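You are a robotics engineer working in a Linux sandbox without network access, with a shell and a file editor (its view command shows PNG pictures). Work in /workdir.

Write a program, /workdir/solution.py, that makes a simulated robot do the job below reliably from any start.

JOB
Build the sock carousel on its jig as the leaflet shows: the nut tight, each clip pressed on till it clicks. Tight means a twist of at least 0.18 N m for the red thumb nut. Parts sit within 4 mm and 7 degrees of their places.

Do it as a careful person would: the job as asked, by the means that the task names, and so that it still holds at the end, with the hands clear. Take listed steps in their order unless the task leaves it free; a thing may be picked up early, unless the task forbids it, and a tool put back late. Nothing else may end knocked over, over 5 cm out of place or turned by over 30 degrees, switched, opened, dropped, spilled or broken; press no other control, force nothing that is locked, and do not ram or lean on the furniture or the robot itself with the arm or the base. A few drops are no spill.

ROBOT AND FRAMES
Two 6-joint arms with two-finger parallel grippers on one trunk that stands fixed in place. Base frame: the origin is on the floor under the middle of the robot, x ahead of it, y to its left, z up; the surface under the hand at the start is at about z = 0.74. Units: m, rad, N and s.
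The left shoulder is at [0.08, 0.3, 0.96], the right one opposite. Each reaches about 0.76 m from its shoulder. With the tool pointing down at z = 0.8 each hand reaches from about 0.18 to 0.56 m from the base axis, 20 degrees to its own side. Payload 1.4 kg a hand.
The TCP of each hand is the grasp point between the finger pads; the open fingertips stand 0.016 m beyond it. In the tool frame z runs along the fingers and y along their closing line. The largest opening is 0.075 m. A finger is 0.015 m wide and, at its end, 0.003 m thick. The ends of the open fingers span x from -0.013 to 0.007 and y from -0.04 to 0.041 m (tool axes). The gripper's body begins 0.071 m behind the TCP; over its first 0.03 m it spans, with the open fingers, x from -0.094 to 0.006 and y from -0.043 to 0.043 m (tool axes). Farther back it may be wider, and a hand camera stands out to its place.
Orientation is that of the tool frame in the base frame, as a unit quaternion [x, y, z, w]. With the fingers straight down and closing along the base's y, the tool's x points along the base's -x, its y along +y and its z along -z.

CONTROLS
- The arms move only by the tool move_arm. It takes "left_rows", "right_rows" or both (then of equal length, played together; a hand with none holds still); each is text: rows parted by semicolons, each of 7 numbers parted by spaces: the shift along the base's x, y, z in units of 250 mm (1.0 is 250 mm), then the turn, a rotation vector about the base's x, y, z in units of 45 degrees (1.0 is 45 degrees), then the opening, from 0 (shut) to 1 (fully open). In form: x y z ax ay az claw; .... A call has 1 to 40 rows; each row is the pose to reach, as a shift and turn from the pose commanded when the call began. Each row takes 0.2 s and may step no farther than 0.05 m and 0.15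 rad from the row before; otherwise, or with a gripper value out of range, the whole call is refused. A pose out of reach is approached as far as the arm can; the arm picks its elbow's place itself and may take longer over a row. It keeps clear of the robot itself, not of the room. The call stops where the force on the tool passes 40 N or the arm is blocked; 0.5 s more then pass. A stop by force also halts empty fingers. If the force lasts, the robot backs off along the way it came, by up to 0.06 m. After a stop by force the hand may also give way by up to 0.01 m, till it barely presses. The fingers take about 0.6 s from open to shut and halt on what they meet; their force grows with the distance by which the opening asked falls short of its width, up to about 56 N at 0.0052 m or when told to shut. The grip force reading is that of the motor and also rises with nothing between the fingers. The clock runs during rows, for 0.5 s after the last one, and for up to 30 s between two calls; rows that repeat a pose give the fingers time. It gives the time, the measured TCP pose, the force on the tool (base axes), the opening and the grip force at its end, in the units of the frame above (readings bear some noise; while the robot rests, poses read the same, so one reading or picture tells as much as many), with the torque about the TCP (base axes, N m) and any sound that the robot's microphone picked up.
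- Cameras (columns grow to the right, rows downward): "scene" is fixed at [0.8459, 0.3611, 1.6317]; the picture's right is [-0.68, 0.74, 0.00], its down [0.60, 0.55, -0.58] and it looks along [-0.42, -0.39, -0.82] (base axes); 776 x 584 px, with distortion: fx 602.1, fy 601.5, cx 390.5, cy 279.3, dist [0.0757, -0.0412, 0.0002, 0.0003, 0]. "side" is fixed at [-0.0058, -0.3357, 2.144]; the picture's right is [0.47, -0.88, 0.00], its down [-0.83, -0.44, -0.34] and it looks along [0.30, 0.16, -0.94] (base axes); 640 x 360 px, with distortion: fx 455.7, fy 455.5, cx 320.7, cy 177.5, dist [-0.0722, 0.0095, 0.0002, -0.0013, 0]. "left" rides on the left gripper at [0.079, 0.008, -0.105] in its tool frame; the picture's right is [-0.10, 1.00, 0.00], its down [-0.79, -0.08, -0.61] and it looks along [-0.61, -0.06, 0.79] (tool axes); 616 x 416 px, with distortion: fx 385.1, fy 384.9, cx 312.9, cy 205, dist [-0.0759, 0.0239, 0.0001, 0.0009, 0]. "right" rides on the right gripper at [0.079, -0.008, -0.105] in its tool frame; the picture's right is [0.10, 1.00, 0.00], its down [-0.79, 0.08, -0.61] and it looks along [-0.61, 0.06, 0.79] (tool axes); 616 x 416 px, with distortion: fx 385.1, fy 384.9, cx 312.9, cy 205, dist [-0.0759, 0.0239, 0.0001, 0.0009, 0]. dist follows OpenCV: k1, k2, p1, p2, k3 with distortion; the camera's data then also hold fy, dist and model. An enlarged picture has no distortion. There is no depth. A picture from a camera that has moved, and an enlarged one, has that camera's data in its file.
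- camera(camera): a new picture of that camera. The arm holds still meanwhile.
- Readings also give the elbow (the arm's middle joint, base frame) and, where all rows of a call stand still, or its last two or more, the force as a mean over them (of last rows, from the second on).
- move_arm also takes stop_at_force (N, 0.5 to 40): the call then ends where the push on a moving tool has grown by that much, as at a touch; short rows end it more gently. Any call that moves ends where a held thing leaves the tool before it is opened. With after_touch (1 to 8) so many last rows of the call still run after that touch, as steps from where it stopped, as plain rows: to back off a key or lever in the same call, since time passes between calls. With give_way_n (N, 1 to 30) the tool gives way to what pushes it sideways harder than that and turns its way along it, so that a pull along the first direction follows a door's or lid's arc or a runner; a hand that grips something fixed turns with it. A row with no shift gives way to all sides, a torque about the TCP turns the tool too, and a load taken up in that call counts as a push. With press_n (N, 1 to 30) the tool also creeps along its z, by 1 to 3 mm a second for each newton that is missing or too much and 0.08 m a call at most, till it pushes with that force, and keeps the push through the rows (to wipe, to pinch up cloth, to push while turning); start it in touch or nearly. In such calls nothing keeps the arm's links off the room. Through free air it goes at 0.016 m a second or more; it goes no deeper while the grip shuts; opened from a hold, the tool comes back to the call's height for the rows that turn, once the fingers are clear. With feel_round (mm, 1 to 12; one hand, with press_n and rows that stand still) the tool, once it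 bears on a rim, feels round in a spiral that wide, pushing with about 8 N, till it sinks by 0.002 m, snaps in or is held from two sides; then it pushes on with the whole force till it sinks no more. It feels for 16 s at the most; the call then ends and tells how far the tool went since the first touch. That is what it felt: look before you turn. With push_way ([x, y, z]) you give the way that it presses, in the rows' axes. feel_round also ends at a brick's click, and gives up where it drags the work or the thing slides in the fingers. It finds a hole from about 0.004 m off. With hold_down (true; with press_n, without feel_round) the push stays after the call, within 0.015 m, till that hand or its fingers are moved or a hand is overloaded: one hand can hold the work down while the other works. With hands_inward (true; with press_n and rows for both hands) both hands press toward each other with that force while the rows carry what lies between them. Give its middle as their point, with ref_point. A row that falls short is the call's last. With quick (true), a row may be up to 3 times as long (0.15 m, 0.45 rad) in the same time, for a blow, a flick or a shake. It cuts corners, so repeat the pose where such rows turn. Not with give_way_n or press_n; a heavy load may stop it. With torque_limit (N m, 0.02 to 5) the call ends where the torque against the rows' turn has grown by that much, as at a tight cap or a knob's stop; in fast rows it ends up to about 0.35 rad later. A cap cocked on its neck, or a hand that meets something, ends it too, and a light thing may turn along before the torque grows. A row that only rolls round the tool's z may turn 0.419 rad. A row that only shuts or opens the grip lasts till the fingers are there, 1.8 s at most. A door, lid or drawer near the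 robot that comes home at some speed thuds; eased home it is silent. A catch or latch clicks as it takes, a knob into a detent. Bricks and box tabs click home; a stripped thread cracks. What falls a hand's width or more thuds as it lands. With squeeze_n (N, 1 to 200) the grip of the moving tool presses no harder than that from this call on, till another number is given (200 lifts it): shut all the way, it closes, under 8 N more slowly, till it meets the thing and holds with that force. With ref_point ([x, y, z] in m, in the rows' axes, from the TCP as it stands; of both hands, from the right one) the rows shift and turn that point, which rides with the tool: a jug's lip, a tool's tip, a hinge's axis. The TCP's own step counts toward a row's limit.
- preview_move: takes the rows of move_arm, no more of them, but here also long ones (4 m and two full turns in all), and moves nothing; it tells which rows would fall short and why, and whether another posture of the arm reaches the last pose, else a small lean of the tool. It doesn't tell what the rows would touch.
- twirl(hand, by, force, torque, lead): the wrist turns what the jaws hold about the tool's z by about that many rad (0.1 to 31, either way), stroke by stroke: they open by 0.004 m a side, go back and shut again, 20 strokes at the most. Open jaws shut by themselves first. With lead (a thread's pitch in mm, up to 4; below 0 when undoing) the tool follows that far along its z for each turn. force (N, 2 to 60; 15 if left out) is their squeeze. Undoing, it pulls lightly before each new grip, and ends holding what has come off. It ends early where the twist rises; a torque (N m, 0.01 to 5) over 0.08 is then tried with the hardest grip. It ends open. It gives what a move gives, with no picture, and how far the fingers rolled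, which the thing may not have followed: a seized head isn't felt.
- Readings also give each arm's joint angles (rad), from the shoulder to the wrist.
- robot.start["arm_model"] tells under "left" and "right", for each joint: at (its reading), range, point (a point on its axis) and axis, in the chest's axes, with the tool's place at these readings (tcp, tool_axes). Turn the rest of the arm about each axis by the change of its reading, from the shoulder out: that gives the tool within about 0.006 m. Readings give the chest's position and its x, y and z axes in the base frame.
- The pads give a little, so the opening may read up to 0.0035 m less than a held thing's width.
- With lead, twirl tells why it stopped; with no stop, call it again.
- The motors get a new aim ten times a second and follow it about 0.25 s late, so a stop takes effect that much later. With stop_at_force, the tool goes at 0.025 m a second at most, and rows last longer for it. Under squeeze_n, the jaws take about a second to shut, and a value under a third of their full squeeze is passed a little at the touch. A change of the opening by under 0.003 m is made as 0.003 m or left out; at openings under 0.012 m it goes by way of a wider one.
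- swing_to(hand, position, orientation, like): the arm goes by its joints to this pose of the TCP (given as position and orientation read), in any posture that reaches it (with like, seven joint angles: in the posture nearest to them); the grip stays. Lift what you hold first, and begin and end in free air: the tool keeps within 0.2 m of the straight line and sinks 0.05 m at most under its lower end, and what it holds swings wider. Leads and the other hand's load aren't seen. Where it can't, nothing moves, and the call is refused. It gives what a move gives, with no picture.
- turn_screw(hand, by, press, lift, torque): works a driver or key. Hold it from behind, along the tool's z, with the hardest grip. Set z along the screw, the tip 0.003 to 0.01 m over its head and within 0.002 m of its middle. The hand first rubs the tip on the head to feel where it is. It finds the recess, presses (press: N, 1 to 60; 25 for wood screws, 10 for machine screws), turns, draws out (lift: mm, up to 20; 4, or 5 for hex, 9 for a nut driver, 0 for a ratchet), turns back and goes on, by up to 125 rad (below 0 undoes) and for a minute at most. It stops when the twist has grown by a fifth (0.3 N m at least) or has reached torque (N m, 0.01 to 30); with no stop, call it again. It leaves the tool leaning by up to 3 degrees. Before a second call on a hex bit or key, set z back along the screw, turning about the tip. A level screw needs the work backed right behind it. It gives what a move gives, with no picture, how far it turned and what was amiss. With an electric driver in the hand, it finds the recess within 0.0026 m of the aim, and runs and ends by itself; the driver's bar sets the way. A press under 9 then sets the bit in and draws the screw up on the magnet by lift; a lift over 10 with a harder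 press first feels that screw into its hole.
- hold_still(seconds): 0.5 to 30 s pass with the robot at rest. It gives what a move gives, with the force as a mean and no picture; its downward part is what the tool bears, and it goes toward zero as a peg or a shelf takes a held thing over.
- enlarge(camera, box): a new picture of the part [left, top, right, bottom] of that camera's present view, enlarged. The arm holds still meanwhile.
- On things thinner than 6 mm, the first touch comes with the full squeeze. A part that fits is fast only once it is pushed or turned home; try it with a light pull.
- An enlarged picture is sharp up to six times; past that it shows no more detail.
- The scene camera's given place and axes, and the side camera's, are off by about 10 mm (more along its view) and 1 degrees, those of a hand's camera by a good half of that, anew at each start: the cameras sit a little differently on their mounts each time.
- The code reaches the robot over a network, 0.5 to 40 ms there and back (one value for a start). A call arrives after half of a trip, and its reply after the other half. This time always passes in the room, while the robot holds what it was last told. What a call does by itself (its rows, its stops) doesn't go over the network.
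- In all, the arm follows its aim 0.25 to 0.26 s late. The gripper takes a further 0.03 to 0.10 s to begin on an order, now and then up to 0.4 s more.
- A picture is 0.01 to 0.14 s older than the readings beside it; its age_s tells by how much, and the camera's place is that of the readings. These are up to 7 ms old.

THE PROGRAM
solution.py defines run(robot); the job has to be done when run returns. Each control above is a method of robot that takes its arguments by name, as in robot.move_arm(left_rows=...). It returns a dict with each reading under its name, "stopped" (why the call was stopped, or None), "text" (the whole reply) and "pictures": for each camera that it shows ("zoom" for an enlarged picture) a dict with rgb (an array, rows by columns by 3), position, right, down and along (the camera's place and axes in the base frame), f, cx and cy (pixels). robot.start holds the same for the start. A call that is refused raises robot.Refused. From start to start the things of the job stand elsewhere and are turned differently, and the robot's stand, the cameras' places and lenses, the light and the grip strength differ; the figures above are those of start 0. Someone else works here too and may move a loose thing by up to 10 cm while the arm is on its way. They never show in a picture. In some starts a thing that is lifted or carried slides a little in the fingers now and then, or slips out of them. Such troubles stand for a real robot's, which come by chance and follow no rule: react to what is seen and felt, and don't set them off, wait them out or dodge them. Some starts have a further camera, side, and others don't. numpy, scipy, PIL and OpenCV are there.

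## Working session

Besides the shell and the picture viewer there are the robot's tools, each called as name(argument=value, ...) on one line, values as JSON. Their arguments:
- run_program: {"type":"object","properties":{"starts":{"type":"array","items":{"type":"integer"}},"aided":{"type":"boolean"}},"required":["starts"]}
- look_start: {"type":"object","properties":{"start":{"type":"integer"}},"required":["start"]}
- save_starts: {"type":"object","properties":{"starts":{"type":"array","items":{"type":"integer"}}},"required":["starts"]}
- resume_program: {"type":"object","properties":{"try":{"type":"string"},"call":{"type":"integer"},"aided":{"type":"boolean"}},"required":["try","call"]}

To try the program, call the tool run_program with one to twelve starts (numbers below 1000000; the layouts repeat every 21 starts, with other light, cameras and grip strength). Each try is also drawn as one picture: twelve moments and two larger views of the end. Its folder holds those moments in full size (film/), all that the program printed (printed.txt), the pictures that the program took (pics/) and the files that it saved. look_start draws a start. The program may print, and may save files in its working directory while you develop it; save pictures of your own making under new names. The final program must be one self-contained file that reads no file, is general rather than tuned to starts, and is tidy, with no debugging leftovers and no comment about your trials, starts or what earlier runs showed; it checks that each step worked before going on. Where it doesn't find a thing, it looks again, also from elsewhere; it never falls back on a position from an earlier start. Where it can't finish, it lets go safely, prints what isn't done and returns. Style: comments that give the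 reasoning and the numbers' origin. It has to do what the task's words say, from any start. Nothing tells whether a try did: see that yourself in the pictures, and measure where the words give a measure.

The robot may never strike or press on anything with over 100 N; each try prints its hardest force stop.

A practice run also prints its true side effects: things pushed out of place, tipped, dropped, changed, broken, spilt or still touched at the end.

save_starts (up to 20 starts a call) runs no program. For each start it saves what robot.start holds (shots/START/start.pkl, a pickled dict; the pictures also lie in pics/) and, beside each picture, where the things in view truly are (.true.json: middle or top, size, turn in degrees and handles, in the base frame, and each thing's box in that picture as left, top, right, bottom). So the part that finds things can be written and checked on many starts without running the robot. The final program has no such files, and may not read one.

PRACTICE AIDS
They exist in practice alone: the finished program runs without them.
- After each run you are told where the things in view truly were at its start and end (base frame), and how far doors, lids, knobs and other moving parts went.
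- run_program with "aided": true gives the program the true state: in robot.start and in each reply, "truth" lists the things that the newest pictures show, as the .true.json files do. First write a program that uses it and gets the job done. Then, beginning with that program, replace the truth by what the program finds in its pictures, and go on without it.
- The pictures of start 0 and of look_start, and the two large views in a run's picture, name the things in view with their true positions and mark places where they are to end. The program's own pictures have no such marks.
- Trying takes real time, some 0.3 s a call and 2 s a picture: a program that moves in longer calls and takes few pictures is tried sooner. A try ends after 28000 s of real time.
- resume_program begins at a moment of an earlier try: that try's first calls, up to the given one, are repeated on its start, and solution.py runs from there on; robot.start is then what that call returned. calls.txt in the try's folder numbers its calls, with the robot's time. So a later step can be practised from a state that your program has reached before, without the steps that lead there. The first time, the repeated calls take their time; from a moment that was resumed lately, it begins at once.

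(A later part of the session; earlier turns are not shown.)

View /workdir/v/m1.png

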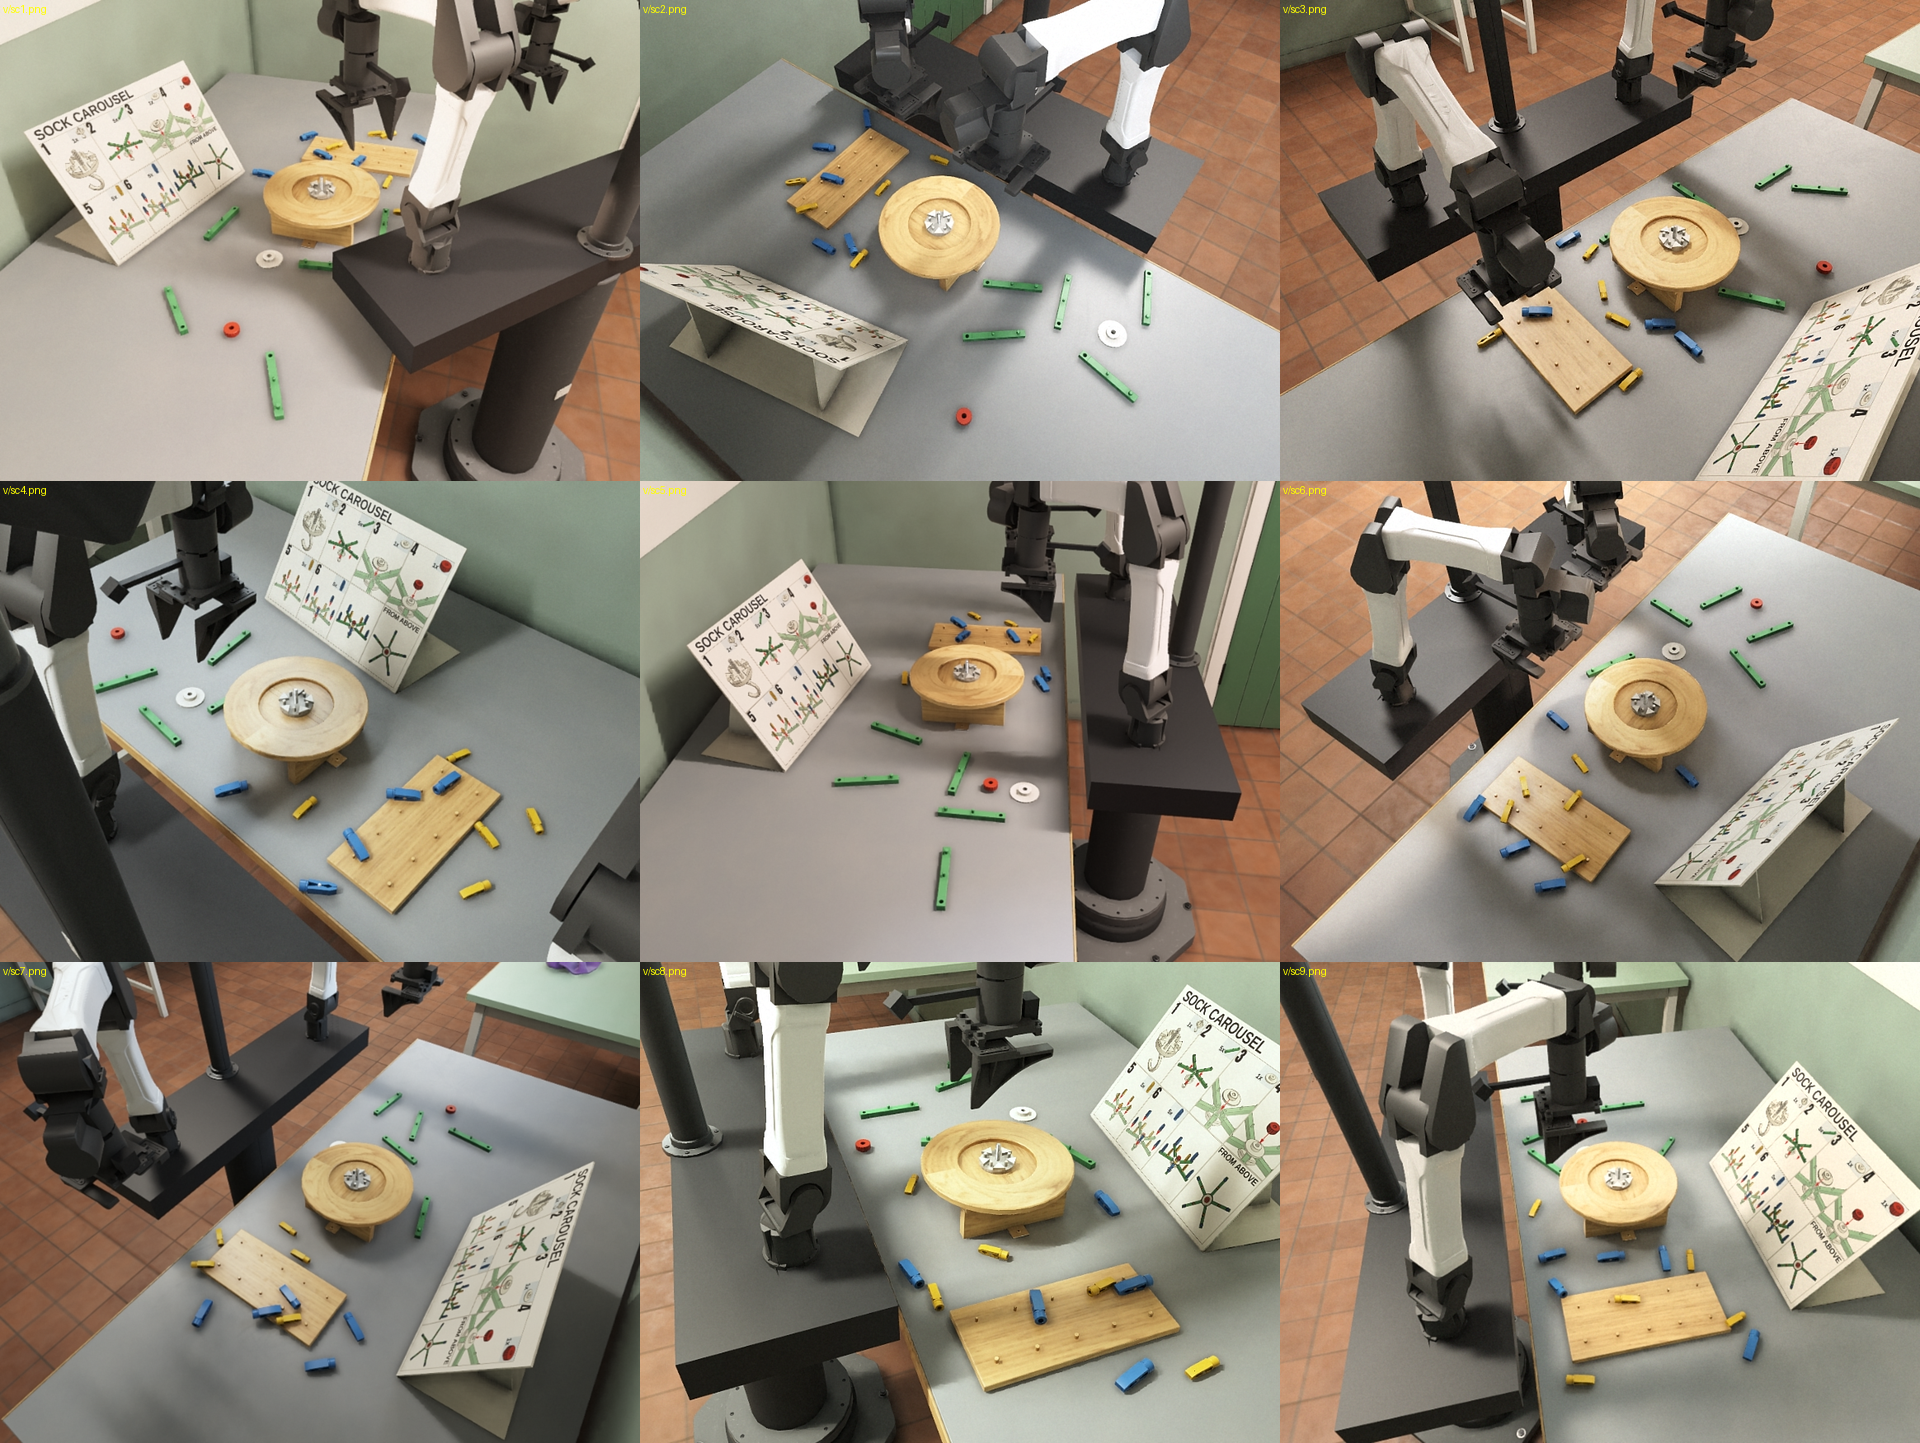

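View /workdir/v/m2.png

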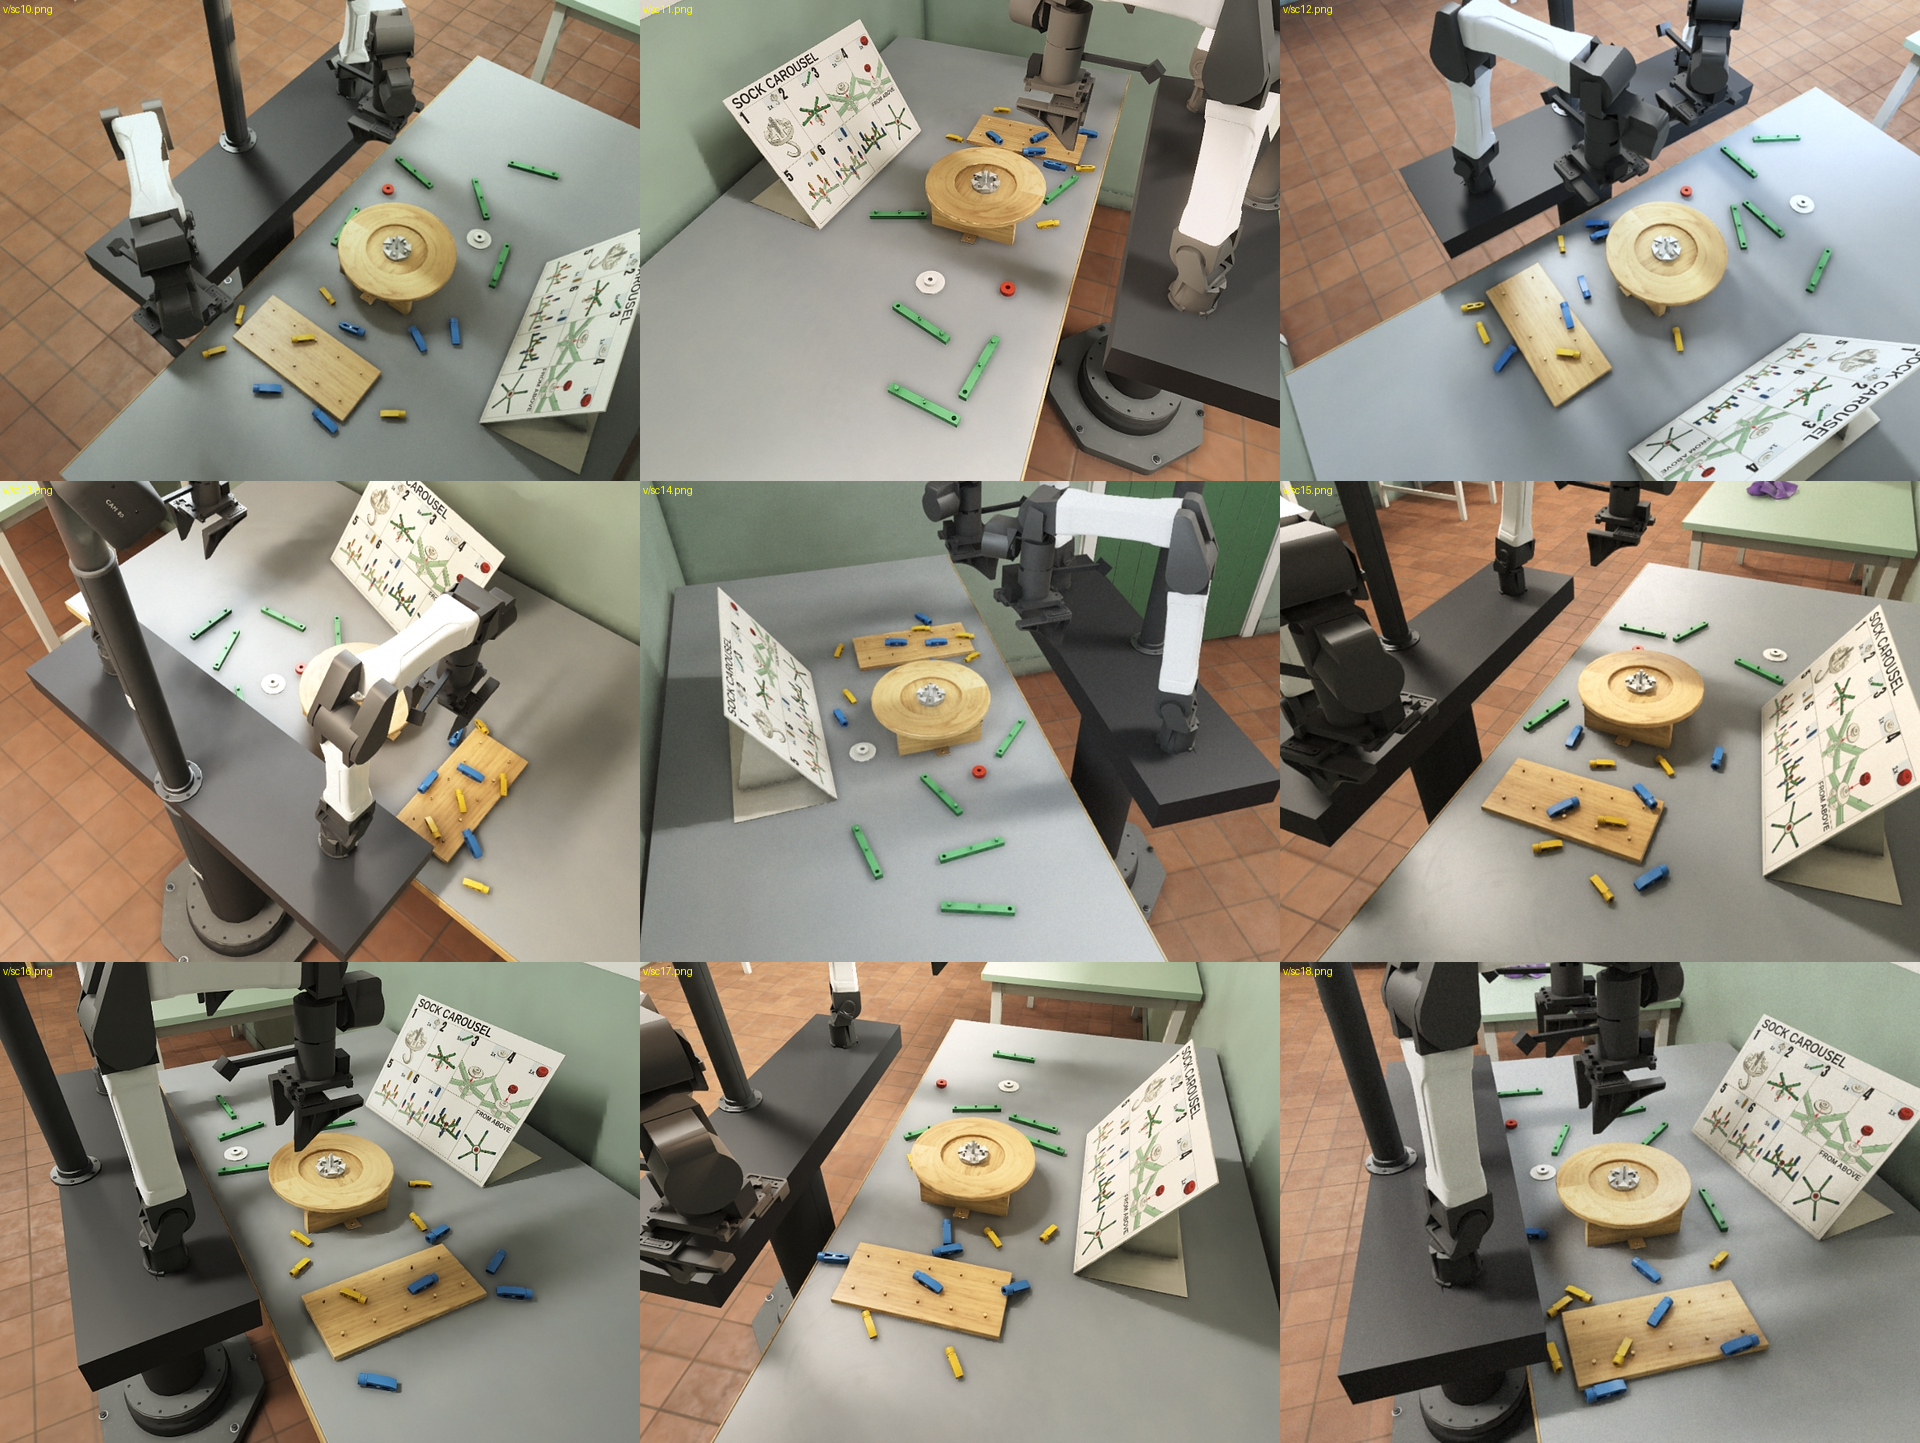

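```bash
cd /workdir; cat > stats.py <<'EOF'
import pickle,json,glob,numpy as np,cv2
from PIL import Image,ImageDraw
al={}
for s in range(20):
    th={}
    for f in glob.glob(f'shots/{s}/pics/*.true.json'):
        for t in json.load(open(f))['things']:
            th[(t['name'],tuple(t['centre']))]=t
    al[s]=list(th.values())
    print(s,len(th),sorted(set(t['name'] for t in th.values()))if s==0 else '',[ (t['name'][0],t['tilt']) for t in th.values() if t['tilt'] not in (0,92,93)])
pickle.dump(al,open('alltruth.pkl','wb'))
for n in ['carousel arm','clamp disc','red thumb nut','yellow sock clip','blue sock clip']:
    c=np.array([t['centre'] for s in al for t in al[s] if t['name']==n]); print(n,len(c),c.min(0),c.max(0),set(tuple(t['size']) for s in al for t in al[s] if t['name']==n))
print(set(t['name'] for s in al for t in al[s]))
im=Image.new('RGB',(1300,600),'white');d=ImageDraw.Draw(im)
col={'carousel arm':'green','clamp disc':'gray','red thumb nut':'red','yellow sock clip':'orange','blue sock clip':'blue'}
P=lambda x,y:(650-y*1000,800-x*1000)
for x in np.arange(.2,.8,.1): d.line([P(x,-.65),P(x,.65)],fill='lightgray'); d.text(P(x,.64),f'{x:.1f}',fill='black')
for y in np.arange(-.6,.7,.1): d.line([P(.2,y),P(.8,y)],fill='lightgray'); d.text(P(.79,y),f'{y:.1f}',fill='black')
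for s in al:
    for t in al[s]:
        x,y,_=t['centre'];L=max(t['size'])/2;a=np.radians(t['yaw'])
        d.line([P(x-L*np.cos(a),y-L*np.sin(a)),P(x+L*np.cos(a),y+L*np.sin(a))],fill=col.get(t['name'],'black'),width=3)
im.save('v/all.png')
EOF
python3 stats.py; python3 -c "
import scipy,cv2,numpy,PIL;print(scipy.__version__,cv2.__version__,numpy.__version__,PIL.__version__)"; python3 -c "import matplotlib" ; which gcc cc g++; cat runs/002_start0/calls.txt
```

```text
0 16 ['blue sock clip', 'carousel arm', 'clamp disc', 'red thumb nut', 'yellow sock clip'] []
1 16  []
2 16  [('y', 91)]
3 16  [('y', 91)]
4 16  [('b', 91)]
5 16  []
6 16  [('y', 91), ('b', 113)]
7 16  [('y', 91), ('b', 91)]
8 16  []
9 16  [('y', 73), ('b', 110)]
10 16  [('b', 91)]
11 16  [('y', 91), ('b', 91)]
12 16  [('y', 91)]
13 16  [('y', 113), ('b', 112), ('b', 91)]
14 16  []
15 16  []
16 16  []
17 16  [('b', 110), ('b', 91)]
18 16  []
19 16  [('y', 91)]
carousel arm 100 [ 0.037 -0.144  0.75 ] [0.672 0.702 0.75 ] {(0.124, 0.014, 0.02)}
clamp disc 20 [0.232 0.033 0.746] [0.697 0.518 0.746] {(0.056, 0.053, 0.012)}
red thumb nut 20 [0.174 0.064 0.748] [0.677 0.779 0.748] {(0.028, 0.028, 0.016)}
yellow sock clip 100 [ 0.175 -0.567  0.746] [0.673 0.168 0.758] {(0.014, 0.014, 0.047)}
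blue sock clip 80 [ 0.178 -0.565  0.748] [0.754 0.372 0.76 ] {(0.017, 0.017, 0.056)}
{'yellow sock clip', 'red thumb nut', 'blue sock clip', 'carousel arm', 'clamp disc'}
1.16.1 4.12.0 2.3.5 12.3.0
1 0.1 s enlarge
2 0.2 s enlarge
3 0.3 s enlarge
4 0.5 s enlarge
5 0.8 s enlarge
6 1.1 s enlarge
7 1.5 s enlarge
8 1.8 s enlarge
9 2.1 s enlargeTraceback (most recent call last):
  File "<string>", line 1, in <module>
    import matplotlib
ModuleNotFoundError: No module named 'matplotlib'
which: no gcc in (/usr/local/sbin:/usr/local/bin:/usr/sbin:/usr/bin:/sbin:/bin)
which: no cc in (/usr/local/sbin:/usr/local/bin:/usr/sbin:/usr/bin:/sbin:/bin)
which: no g++ in (/usr/local/sbin:/usr/local/bin:/usr/sbin:/usr/bin:/sbin:/bin)
```

View /workdir/v/all.png

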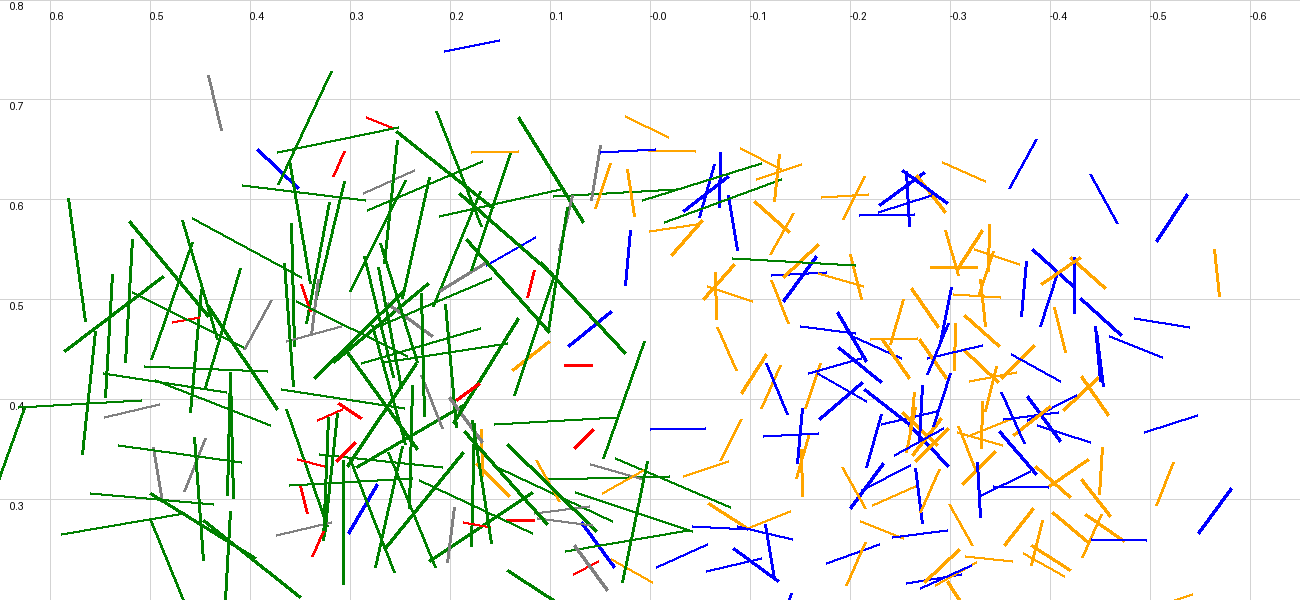

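```bash
cd /workdir; cat > kin0.py <<'EOF'
import pickle,numpy as np
from scipy.spatial.transform import Rotation as Rot
np.set_printoptions(precision=4,suppress=True,linewidth=150)
def fk(m,q):
    R=np.eye(3);p=np.zeros(3);pts=[];ax=[]
    for j in range(7):
        a=np.array(m['axis'][j]);o=np.array(m['point'][j])
        pts.append(R@o+p);ax.append(R@a)
        if not a.any(): continue
        Rj=Rot.from_rotvec(a/np.linalg.norm(a)*(q[j]-m['at'][j])).as_matrix()
        p=p+R@(o-Rj@o);R=R@Rj
    return R@np.array(m['tcp'])+p,R@np.array(m['tool_axes']).T,np.array(pts),np.array(ax)
D=[pickle.load(open(f'shots/{s}/start.pkl','rb')) for s in range(20)]
q0=np.array([0,0,0,np.pi/2,np.pi/2,np.pi/2,0])
for h in('left','right'):
    A=[fk(d['arm_model'][h],q0) for d in D]
    print(h)
    for i in range(4):
        x=np.array([a[i] for a in A]);print(x.mean(0),x.std(0).max())
    print(D[0]['arm_model'][h]['range'])
    for d in D[:6]:
        p,R,_,_=fk(D[0]['arm_model'][h],d[h+'_joint angles'])
        print(p+d['chest position']-d[h+'_position'],d[h+'_joint angles'])
print([k for k in D[0]])
for d in D[:8]:
  for h in('left','right'):
    c=d['pictures'][h];R=Rot.from_quat(d[h+'_orientation']).as_matrix()
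    print(h,R.T@(c['position']-d[h+'_position']),R.T@c['right'],R.T@c['along'],c['cx'],c['cy'],c['dist'])
for d in D: print(np.round(d['pictures']['side']['position'],2),d['pictures']['side']['f'],d['pictures']['side']['rgb'].shape)
EOF
python3 kin0.py
```

```text
left
[0.281  0.3    0.0837] 3.569289935037951e-05
[[-1. -0. -0.]
 [-0.  1.  0.]
 [ 0.  0. -1.]] 8.798405325478595e-05
[[ 0.06    0.3    -0.0409]
 [ 0.08    0.3    -0.    ]
 [ 0.08    0.3    -0.    ]
 [ 0.08    0.3     0.264 ]
 [ 0.325   0.3     0.324 ]
 [ 0.3645  0.3     0.25  ]
 [ 0.325   0.3     0.2147]] 3.8169012049896515e-05
[[ 0.  0. -1.]
 [-0.  1.  0.]
 [ 0.  0.  0.]
 [-0.  1. -0.]
 [-0.  1. -0.]
 [ 1. -0. -0.]
 [ 0. -0.  1.]] 9.156225024453132e-05
[[-2.58309, 3.01942], [-1.53589, 2.05949], [0.0, 0.0], [0.03491, 3.05433], [-1.53589, 1.53589], [0.03491, 3.10669], [-2.05949, 2.05949]]
[-0.0004 -0.0001 -0.0003] [0.002, 0.082, 0.0, 1.578, 1.499, 1.574, -0.003]
[-0.0001 -0.     -0.0003] [-0.068, -0.182, 0.0, 1.826, 1.499, 1.566, -0.073]
[-0.0001  0.0001  0.0002] [0.454, 0.133, 0.0, 1.515, 1.491, 1.564, 0.452]
[-0.0002  0.0003  0.0002] [0.204, 0.14, 0.0, 1.506, 1.496, 1.566, 0.206]
[-0.0002 -0.0001 -0.0001] [-0.222, 0.065, 0.0, 1.585, 1.473, 1.576, -0.23]
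[-0.0002  0.0004 -0.0001] [0.682, 0.124, 0.0, 1.527, 1.492, 1.566, 0.679]
right
[ 0.281  -0.3     0.0837] 3.6958338668967633e-05
[[-1. -0.  0.]
 [-0.  1.  0.]
 [ 0. -0. -1.]] 8.364743145891987e-05
[[ 0.06   -0.3    -0.0409]
 [ 0.08   -0.3    -0.    ]
 [ 0.08   -0.3    -0.    ]
 [ 0.08   -0.3     0.264 ]
 [ 0.325  -0.3     0.324 ]
 [ 0.3645 -0.3     0.25  ]
 [ 0.325  -0.3     0.2147]] 3.554940941359174e-05
[[ 0.  0.  1.]
 [-0.  1.  0.]
 [ 0.  0.  0.]
 [-0.  1.  0.]
 [-0.  1.  0.]
 [-1. -0.  0.]
 [ 0.  0. -1.]] 7.89998021326849e-05
[[-2.58309, 3.01942], [-1.53589, 2.05949], [0.0, 0.0], [0.03491, 3.05433], [-1.53589, 1.53589], [0.03491, 3.10669], [-2.05949, 2.05949]]
[0.0002 0.0002 0.0002] [0.161, 0.082, 0.0, 1.573, 1.487, 1.566, 0.161]
[0.0004 0.0001 0.    ] [-0.002, 0.475, 0.0, 1.627, 1.045, 1.566, -0.003]
[-0.0001 -0.     -0.0003] [0.75, 0.278, 0.0, 1.344, 1.522, 1.573, 0.747]
[-0.0004  0.0003 -0.0004] [0.003, 0.475, 0.0, 1.627, 1.047, 1.576, -0.003]
[-0.0007  0.0008 -0.0002] [-0.003, 0.476, 0.0, 1.627, 1.042, 1.576, -0.003]
[-0.0002  0.0005  0.0002] [0.71, 0.187, 0.0, 1.454, 1.503, 1.574, 0.709]
['stopped', 'text', 'time', 'left_position', 'left_orientation', 'left_wrist_force', 'left_torque', 'left_grip_width', 'left_gripper_force', 'left_joint angles', 'left_elbow', 'right_position', 'right_orientation', 'right_wrist_force', 'right_torque', 'right_grip_width', 'right_gripper_force', 'right_joint angles', 'right_elbow', 'chest position', 'chest axes', 'pictures', 'arm_model']
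left [ 0.0784  0.0073 -0.1054] [-0.0973  0.9953 -0.0011] [-0.6081 -0.0585  0.7917] 312.9 205.0 [-0.0759  0.0239  0.0001  0.0009  0.    ]
right [ 0.0793 -0.0083 -0.1046] [ 0.097   0.9952 -0.0019] [-0.6082  0.0607  0.7914] 312.9 205.0 [-0.0759  0.0239  0.0001  0.0009  0.    ]
left [ 0.0784  0.0073 -0.1057] [-0.0957  0.9954 -0.001 ] [-0.6068 -0.0575  0.7928] 312.9 205.0 [-0.0759  0.0239  0.0001  0.0009  0.    ]
right [ 0.0791 -0.0083 -0.1046] [0.0973 0.9952 0.0011] [-0.6088  0.0587  0.7911] 312.9 205.0 [-0.0759  0.0239  0.0001  0.0009  0.    ]
left [ 0.0794  0.0086 -0.1054] [-0.0984  0.9951 -0.0009] [-0.6101 -0.0597  0.7901] 312.9 205.0 [-0.0759  0.0239  0.0001  0.0009  0.    ]
right [ 0.0786 -0.0074 -0.1046] [ 0.0963  0.9954 -0.0006] [-0.6087  0.0593  0.7912] 312.9 205.0 [-0.0759  0.0239  0.0001  0.0009  0.    ]
left [ 0.0792  0.0088 -0.1057] [-0.0974  0.9952 -0.002 ] [-0.6091 -0.0581  0.7909] 312.9 205.0 [-0.0759  0.0239  0.0001  0.0009  0.    ]
right [ 0.0785 -0.0076 -0.1044] [ 0.0991  0.9951 -0.0024] [-0.6088  0.0625  0.7909] 312.9 205.0 [-0.0759  0.0239  0.0001  0.0009  0.    ]
left [ 0.0783  0.0075 -0.1058] [-0.0962  0.9954 -0.    ] [-0.6088 -0.0588  0.7911] 312.9 205.0 [-0.0759  0.0239  0.0001  0.0009  0.    ]
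right [ 0.0792 -0.0082 -0.1046] [0.0999 0.995  0.0013] [-0.6094  0.0602  0.7906] 312.9 205.0 [-0.0759  0.0239  0.0001  0.0009  0.    ]
left [ 0.0806  0.0084 -0.1057] [-0.0974  0.9952 -0.0018] [-0.6092 -0.0582  0.7909] 312.9 205.0 [-0.0759  0.0239  0.0001  0.0009  0.    ]
right [ 0.0792 -0.0066 -0.1047] [ 0.0965  0.9954 -0.0005] [-0.6092  0.0594  0.7908] 312.9 205.0 [-0.0759  0.0239  0.0001  0.0009  0.    ]
left [ 0.0787  0.0083 -0.1059] [-0.0969  0.9953  0.0003] [-0.6091 -0.0596  0.7908] 312.9 205.0 [-0.0759  0.0239  0.0001  0.0009  0.    ]
right [ 0.0783 -0.008  -0.1045] [0.0969 0.9954 0.0004] [-0.6103  0.059   0.79  ] 312.9 205.0 [-0.0759  0.0239  0.0001  0.0009  0.    ]
left [ 0.0799  0.0087 -0.1057] [-0.0986  0.9951 -0.0006] [-0.608  -0.0597  0.7917] 312.9 205.0 [-0.0759  0.0239  0.0001  0.0009  0.    ]
right [ 0.0788 -0.0067 -0.1045] [0.0958 0.9954 0.0001] [-0.6081  0.0585  0.7917] 312.9 205.0 [-0.0759  0.0239  0.0001  0.0009  0.    ]
[-0.01 -0.34  2.14] 455.7 (360, 640, 3)
[0.09 0.27 1.98] 358.6 (360, 640, 3)
[-0.12 -0.61  1.96] 455.7 (360, 640, 3)
[0.18 0.35 1.86] 353.7 (360, 640, 3)
[0.21 0.41 1.94] 443.9 (360, 640, 3)
[0.75 0.01 1.87] 424.9 (360, 640, 3)
[0.24 0.79 1.53] 351.6 (360, 640, 3)
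[ 0.08 -0.15  1.86] 455.7 (360, 640, 3)
[ 0.19 -0.45  1.87] 334.7 (360, 640, 3)
[ 0.61 -0.05  1.89] 359.3 (360, 640, 3)
[ 0.1  -0.02  1.93] 362.2 (360, 640, 3)
[0.16 0.25 1.89] 360.5 (360, 640, 3)
[0.18 0.3  1.87] 303.3 (360, 640, 3)
[0.14 0.23 1.81] 309.5 (360, 640, 3)
[ 0.21 -0.21  1.86] 326.1 (360, 640, 3)
[ 0.28 -0.07  1.88] 357.9 (360, 640, 3)
[ 0.09 -0.44  2.2 ] 455.7 (360, 640, 3)
[0.14 0.11 1.91] 391.9 (360, 640, 3)
[ 0.22 -0.3   1.87] 301.9 (360, 640, 3)
[0.19 0.37 1.9 ] 296.1 (360, 640, 3)
```

```bash
cd /workdir; cat > top0.py <<'EOF'
import pickle,numpy as np,cv2
from PIL import Image,ImageDraw
def proj(c,P):
    d=P-np.array(c['position']);z=d@np.array(c['along']);x=d@np.array(c['right'])/z;y=d@np.array(c['down'])/z
    k1,k2,p1,p2,k3=c.get('dist',[0]*5);r2=x*x+y*y;g=1+k1*r2+k2*r2*r2
    u=x*g+2*p1*x*y+p2*(r2+2*x*x);v=y*g+p1*(r2+2*y*y)+2*p2*x*y
    return np.stack([u*c['f']+c['cx'],v*c.get('fy',c['f'])+c['cy']],-1)
if __name__=='__main__':
  ims=[]
  for s in range(20):
    d=pickle.load(open(f'shots/{s}/start.pkl','rb'))
    res=0.004
    X,Y=np.meshgrid(np.arange(1.0,-0.05,-res),np.arange(0.85,-0.7,-res),indexing='ij')
    P=np.stack([X,Y,X*0+0.74],-1);c=d['pictures']['side'];uv=proj(c,P).astype(np.float32)
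    im=cv2.remap(c['rgb'],uv[...,0],uv[...,1],cv2.INTER_LINEAR)
    px=lambda x,y:(int((0.85-y)/res),int((1-x)/res))
    for y in(.3,-.3): cv2.circle(im,px(.06,y),3,(255,0,255),-1);cv2.circle(im,px(.06,y),int(.52/res),(255,0,255),1)
    cv2.putText(im,str(s),(5,20),0,.7,(255,255,0),2)
    ims.append(im)
  Image.fromarray(np.vstack([np.hstack(ims[i:i+5]) for i in range(0,20,5)])).save('v/top.png')
EOF
python3 top0.py
```

```text
(no output)
```

View /workdir/v/top.png

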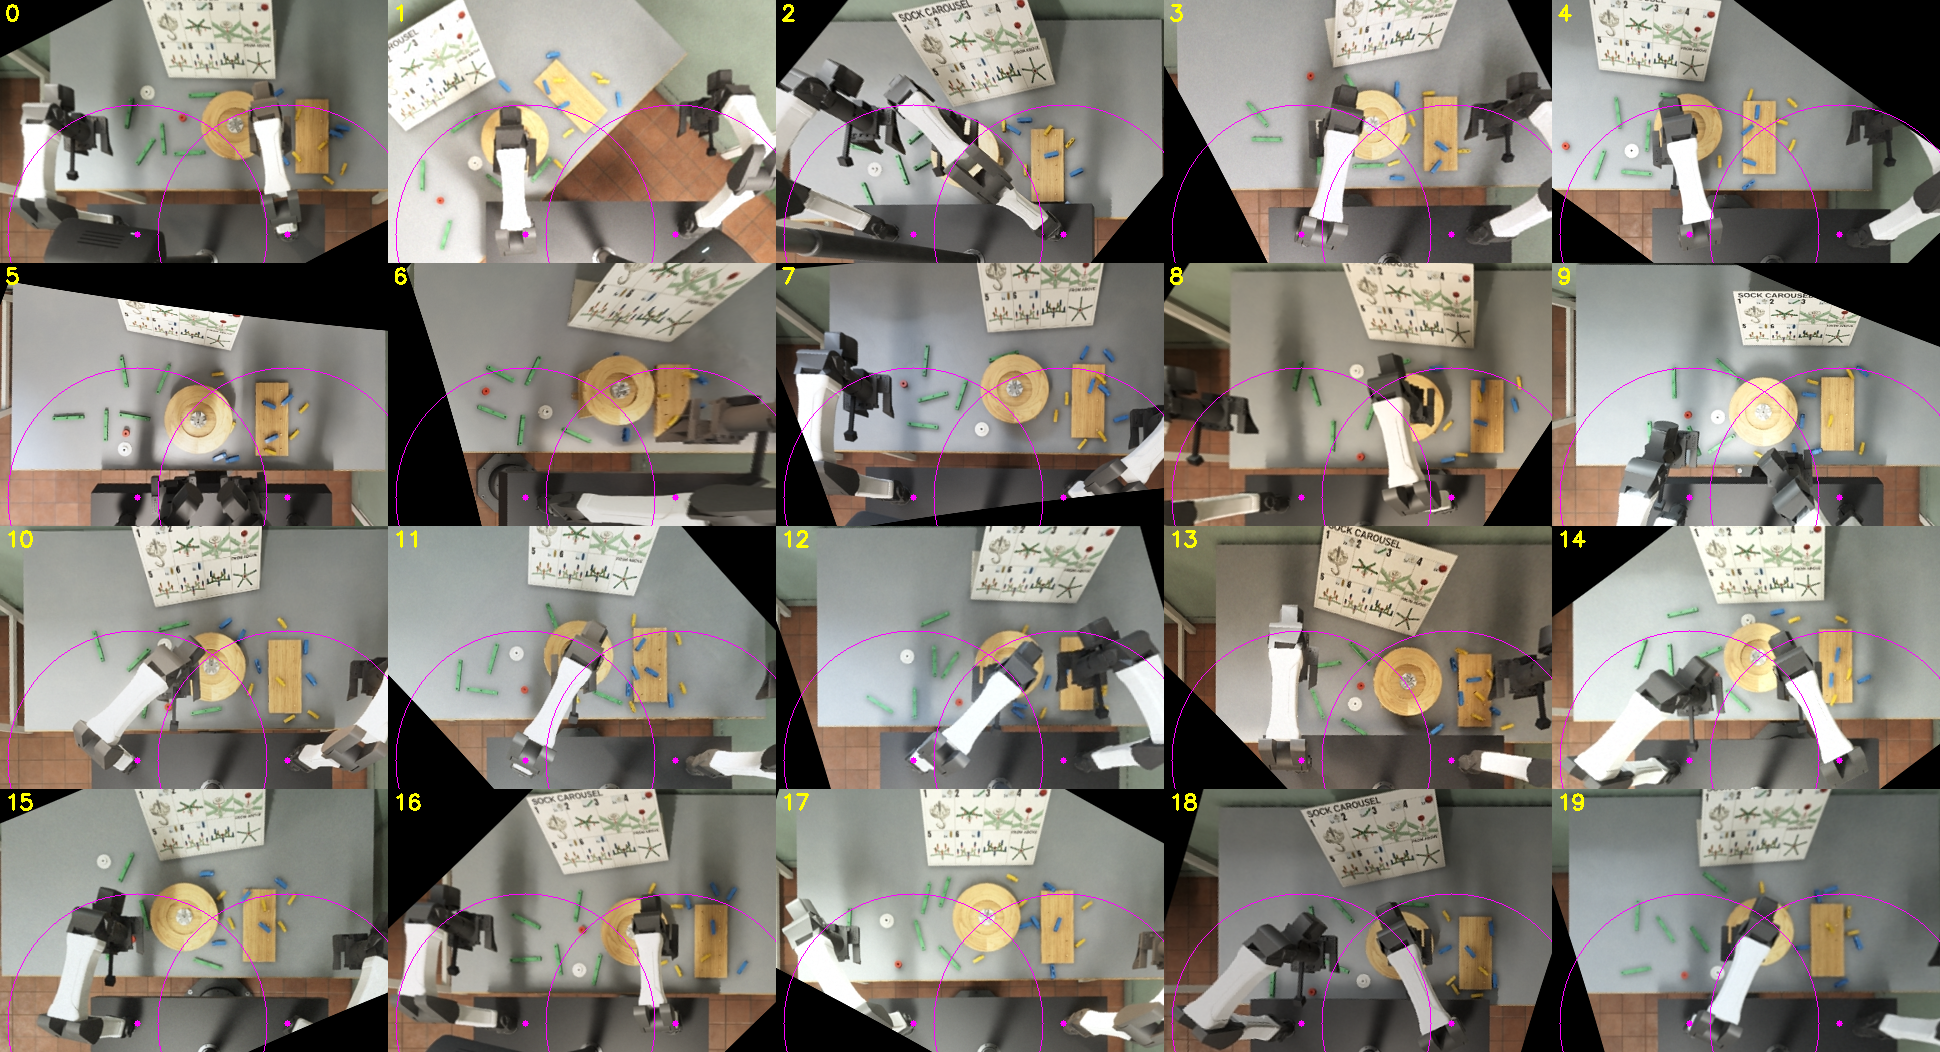

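```bash
cd /workdir; cat > xl.py <<'EOF'
# small helper library for experiments
import numpy as np,pickle,time
from scipy.spatial.transform import Rotation as Rot
np.set_printoptions(precision=4,suppress=True,linewidth=170)
DOWN=np.diag([-1.,1,-1])
def rz(a): return Rot.from_rotvec([0,0,a]).as_matrix()
def rv(v): return Rot.from_rotvec(v).as_matrix()
def lg(R): return Rot.from_matrix(R).as_rotvec()
def ori(yaw=0,tilt=0,roll=0):
    return rz(np.radians(yaw))@rv([0,-np.radians(tilt),0])@rv([np.radians(roll),0,0])@DOWN
class X:
    def __init__(s,robot):
        s.r=robot;s.last=robot.start;s.claw={h:robot.start[h+'_grip_width']/.075 for h in('left','right')};s.log=[]
    def pose(s,h): return np.array(s.last[h+'_position']),Rot.from_quat(s.last[h+'_orientation']).as_matrix()
    def rows(s,h,dp,dr,claw=None,step=.03,rs=.12,hold=0):
        n=int(max(1,np.ceil(np.linalg.norm(dp)/step),np.ceil(np.linalg.norm(dr)/rs)))
        if claw is not None: s.claw[h]=claw
        c=min(1,max(0,s.claw[h]))
        return ';'.join(' '.join(f'{v:.6f}' for v in [*(np.array(dp)*min(k,n)/n/.25),*(np.array(dr)*min(k,n)/n/(np.pi/4)),c]) for k in range(1,n+1+hold))
    def by(s,h,dp=(0,0,0),dr=(0,0,0),claw=None,step=.03,rs=.12,hold=0,**kw):
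        s.last=s.r.move_arm(**{h+'_rows':s.rows(h,dp,dr,claw,step,rs,hold)},**kw)
        if s.last['stopped']: print('STOPPED',s.last['stopped'])
        return s.last
    def to(s,h,p,R=None,n=1,**kw):
        for i in range(n):
            p0,R0=s.pose(h)
            s.by(h,np.array(p)-p0,lg(R@R0.T) if R is not None else (0,0,0),**kw)
        p0,R0=s.pose(h)
        return p0-p,np.degrees(lg(R0@R.T)) if R is not None else None
    def pic(s,cam,box=None,tag=''):
        r=s.r.camera(camera=cam) if box is None else s.r.enlarge(camera=cam,box=[int(b) for b in box])
        p=r['pictures'][cam if box is None else 'zoom']
        s.log.append(dict(tag=tag,cam=cam,box=box,pic=dict(p),read={k:v for k,v in s.last.items() if k!='pictures'},truth=r.get('truth')))
        return p
    def save(s): pickle.dump(s.log,open('log.pkl','wb'))
EOF
cat > solution.py <<'EOF'
import sys;sys.path.insert(0,'/workdir')
from xl import *
def run(robot):
    x=X(robot);t=time.time()
    print(x.to('right',[.43,-.1,.93],ori(0)),time.time()-t)
    print(x.last['text'],list(x.last),list(x.last['pictures']))
    t=time.time();x.pic('right');print('pic',time.time()-t)
    r=robot.camera(camera='right');print(list(r),r['text'])
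    r=robot.enlarge(camera='right',box=[200,50,400,200]);print(list(r),r['text'],r['pictures']['zoom']['rgb'].shape)
    for i in range(4): print(x.to('right',[.43,-.1,.93],ori(0)))
    for ax in range(3):
        p0,R0=x.pose('right');c=np.zeros(3);t=time.time()
        for sg in [1]*8+[-1]*14+[1]*6:
            d=np.zeros(3);d[ax]=sg*.0015;c+=d
            x.by('right',d);p,R=x.pose('right')
            print(ax,np.round(c*1e3,1),np.round((p-p0)*1e3,1),np.round(np.degrees(lg(R@R0.T)),1),x.last['right_wrist_force'],x.last['right_joint angles'])
        print('time',time.time()-t)
    x.save()
EOF
```

```text
(no output)
```

run_program(starts=[0])

```text
start 0: the program ran to its end; ended at 65 s after 92 calls; force stops 0; side effects: none; picture: runs/003_start0/film.png
truly, at the start (base frame, m): carousel arm middle [0.434, 0.199, 0.75], turned 5.0 degrees; carousel arm middle [0.537, 0.332, 0.75], turned -11.0 degrees; carousel arm middle [0.607, 0.035, 0.75], turned -87.0 degrees; carousel arm middle [0.379, 0.094, 0.75], turned -87.0 degrees; carousel arm middle [0.385, 0.268, 0.75], turned -34.0 degrees; clamp disc middle [0.618, 0.261, 0.746], turned 115.0 degrees; red thumb nut middle [0.516, 0.119, 0.748], turned 167.0 degrees; yellow sock clip middle [0.361, -0.33, 0.758], turned 73.0 degrees; yellow sock clip middle [0.316, -0.515, 0.746], turned -21.0 degrees; yellow sock clip middle [0.406, -0.431, 0.758], turned 133.0 degrees; yellow sock clip middle [0.272, -0.455, 0.746], turned 54.0 degrees; yellow sock clip middle [0.526, -0.336, 0.758], turned -19.0 degrees; blue sock clip middle [0.477, -0.512, 0.748], turned -100.0 degrees; blue sock clip middle [0.453, -0.486, 0.748], turned 69.0 degrees; blue sock clip middle [0.354,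 -0.279, 0.748], turned 44.0 degrees; blue sock clip middle [0.611, -0.252, 0.748], turned -55.0 degrees
truly, at the end (base frame, m): carousel arm middle [0.434, 0.199, 0.75], turned 5.0 degrees; carousel arm middle [0.537, 0.332, 0.75], turned -11.0 degrees; carousel arm middle [0.607, 0.035, 0.75], turned -87.0 degrees; carousel arm middle [0.379, 0.094, 0.75], turned -87.0 degrees; carousel arm middle [0.385, 0.268, 0.75], turned -34.0 degrees; clamp disc middle [0.618, 0.261, 0.746], turned 115.0 degrees; red thumb nut middle [0.516, 0.119, 0.748], turned 167.0 degrees; yellow sock clip middle [0.361, -0.33, 0.758], turned 73.0 degrees; yellow sock clip middle [0.316, -0.515, 0.746], turned -21.0 degrees; yellow sock clip middle [0.406, -0.431, 0.758], turned 133.0 degrees; yellow sock clip middle [0.272, -0.455, 0.746], turned 54.0 degrees; yellow sock clip middle [0.526, -0.336, 0.758], turned -19.0 degrees; blue sock clip middle [0.477, -0.512, 0.748], turned -100.0 degrees; blue sock clip middle [0.453, -0.486, 0.748], turned 69.0 degrees; blue sock clip middle [0.354, -0.279, 0.748], turned 44.0 degrees; blue sock clip middle [0.611, -0.252, 0.748], turned -55.0 degrees
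] [-2.6, -0.4, -0.6] [0.45, 0.798, 0.0, 0.864, 1.473, 1.573, 0.447]
2 [ 0.  0. 12.] [-0.3  0.  11.8] [0. 0. 0.] [-1.1, -1.8, -0.7] [0.45, 0.798, 0.0, 0.859, 1.478, 1.573, 0.447]
2 [ 0.   0.  10.5] [-0.4  0.2 11.8] [0. 0. 0.] [-0.3, -0.8, 0.9] [0.452, 0.798, 0.0, 0.86, 1.477, 1.573, 0.447]
2 [0. 0. 9.] [-0.5  0.3 11.1] [0. 0. 0.] [2.3, 0.0, 1.0] [0.45, 0.798, 0.0, 0.862, 1.475, 1.573, 0.447]
2 [0.  0.  7.5] [-0.6  0.1  8.6] [-0.1 -0.  -0. ] [2.4, 0.5, 1.2] [0.452, 0.798, 0.0, 0.874, 1.466, 1.573, 0.447]
2 [0. 0. 6.] [-1.4  0.   6.4] [-0.2  0.2 -0. ] [1.0, 0.6, 0.0] [0.452, 0.796, 0.0, 0.885, 1.461, 1.573, 0.447]
2 [0.  0.  4.5] [-1.1  0.1  5.5] [-0.2  0.2 -0. ] [2.2, -0.2, 0.7] [0.452, 0.798, 0.0, 0.887, 1.456, 1.573, 0.447]
2 [0. 0. 3.] [-1.2 -0.1  2.5] [-0.2  0.3 -0. ] [3.0, 0.9, 1.9] [0.452, 0.796, 0.0, 0.902, 1.443, 1.573, 0.447]
2 [0.  0.  1.5] [-0.9  0.3  2.1] [-0.2  0.2 -0. ] [-0.6, -0.4, 0.9] [0.452, 0.798, 0.0, 0.901, 1.443, 1.573, 0.447]
2 [0. 0. 0.] [-1.1  0.1  0. ] [-0.2  0.3 -0. ] [1.9, 1.2, 0.8] [0.452, 0.796, 0.0, 0.911, 1.435, 1.573, 0.447]
2 [ 0.   0.  -1.5] [-0.9  0.2 -1.7] [-0.2  0.3 -0. ] [0.1, 0.2, -0.5] [0.452, 0.796, 0.0, 0.918, 1.428, 1.573, 0.447]
2 [ 0.  0. -3.] [-1.8  0.  -5.2] [-0.3  0.6 -0. ] [1.7, 0.3, 0.1] [0.452, 0.796, 0.0, 0.934, 1.417, 1.573, 0.447]
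2 [ 0.   0.  -4.5] [-1.2 -0.2 -5.8] [-0.3  0.5 -0. ] [0.4, -0.1, -0.5] [0.452, 0.796, 0.0, 0.937, 1.412, 1.573, 0.447]
2 [ 0.  0. -6.] [-1.4 -0.2 -7.4] [-0.3  0.5 -0.1] [3.2, 0.9, 1.4] [0.452, 0.794, 0.0, 0.944, 1.407, 1.573, 0.447]
2 [ 0.   0.  -7.5] [-1.6  0.1 -8.6] [-0.3  0.6 -0. ] [1.7, 0.8, 0.5] [0.452, 0.796, 0.0, 0.948, 1.403, 1.573, 0.447]
2 [ 0.  0. -9.] [ -1.4   0.4 -10.4] [-0.3  0.6 -0. ] [3.2, 1.0, 0.9] [0.452, 0.794, 0.0, 0.955, 1.395, 1.573, 0.449]
2 [ 0.   0.  -7.5] [ -1.5   0.3 -10.4] [-0.3  0.6 -0. ] [-0.5, 0.2, -0.7] [0.452, 0.796, 0.0, 0.955, 1.396, 1.573, 0.449]
2 [ 0.  0. -6.] [-1.1  0.3 -9.4] [-0.3  0.5 -0.1] [-0.2, 1.0, 0.2] [0.452, 0.796, 0.0, 0.951, 1.4, 1.573, 0.447]
2 [ 0.   0.  -4.5] [-1.1  0.9 -6.1] [-0.2  0.3 -0. ] [5.0, 2.9, -0.2] [0.454, 0.794, 0.0, 0.937, 1.41, 1.573, 0.449]
2 [ 0.  0. -3.] [-1.2  0.6 -5.4] [-0.2  0.3 -0. ] [-1.4, -1.4, -0.8] [0.452, 0.796, 0.0, 0.934, 1.414, 1.573, 0.449]
2 [ 0.   0.  -1.5] [-1.  -0.2 -4.1] [-0.3  0.5 -0.1] [-6.8, -4.1, -2.5] [0.452, 0.798, 0.0, 0.927, 1.421, 1.573, 0.447]
2 [ 0.  0. -0.] [-0.7  0.  -2.7] [-0.2  0.3 -0.1] [-0.7, -0.3, -0.8] [0.45, 0.796, 0.0, 0.922, 1.424, 1.573, 0.447]
time 22.173352241516113
```

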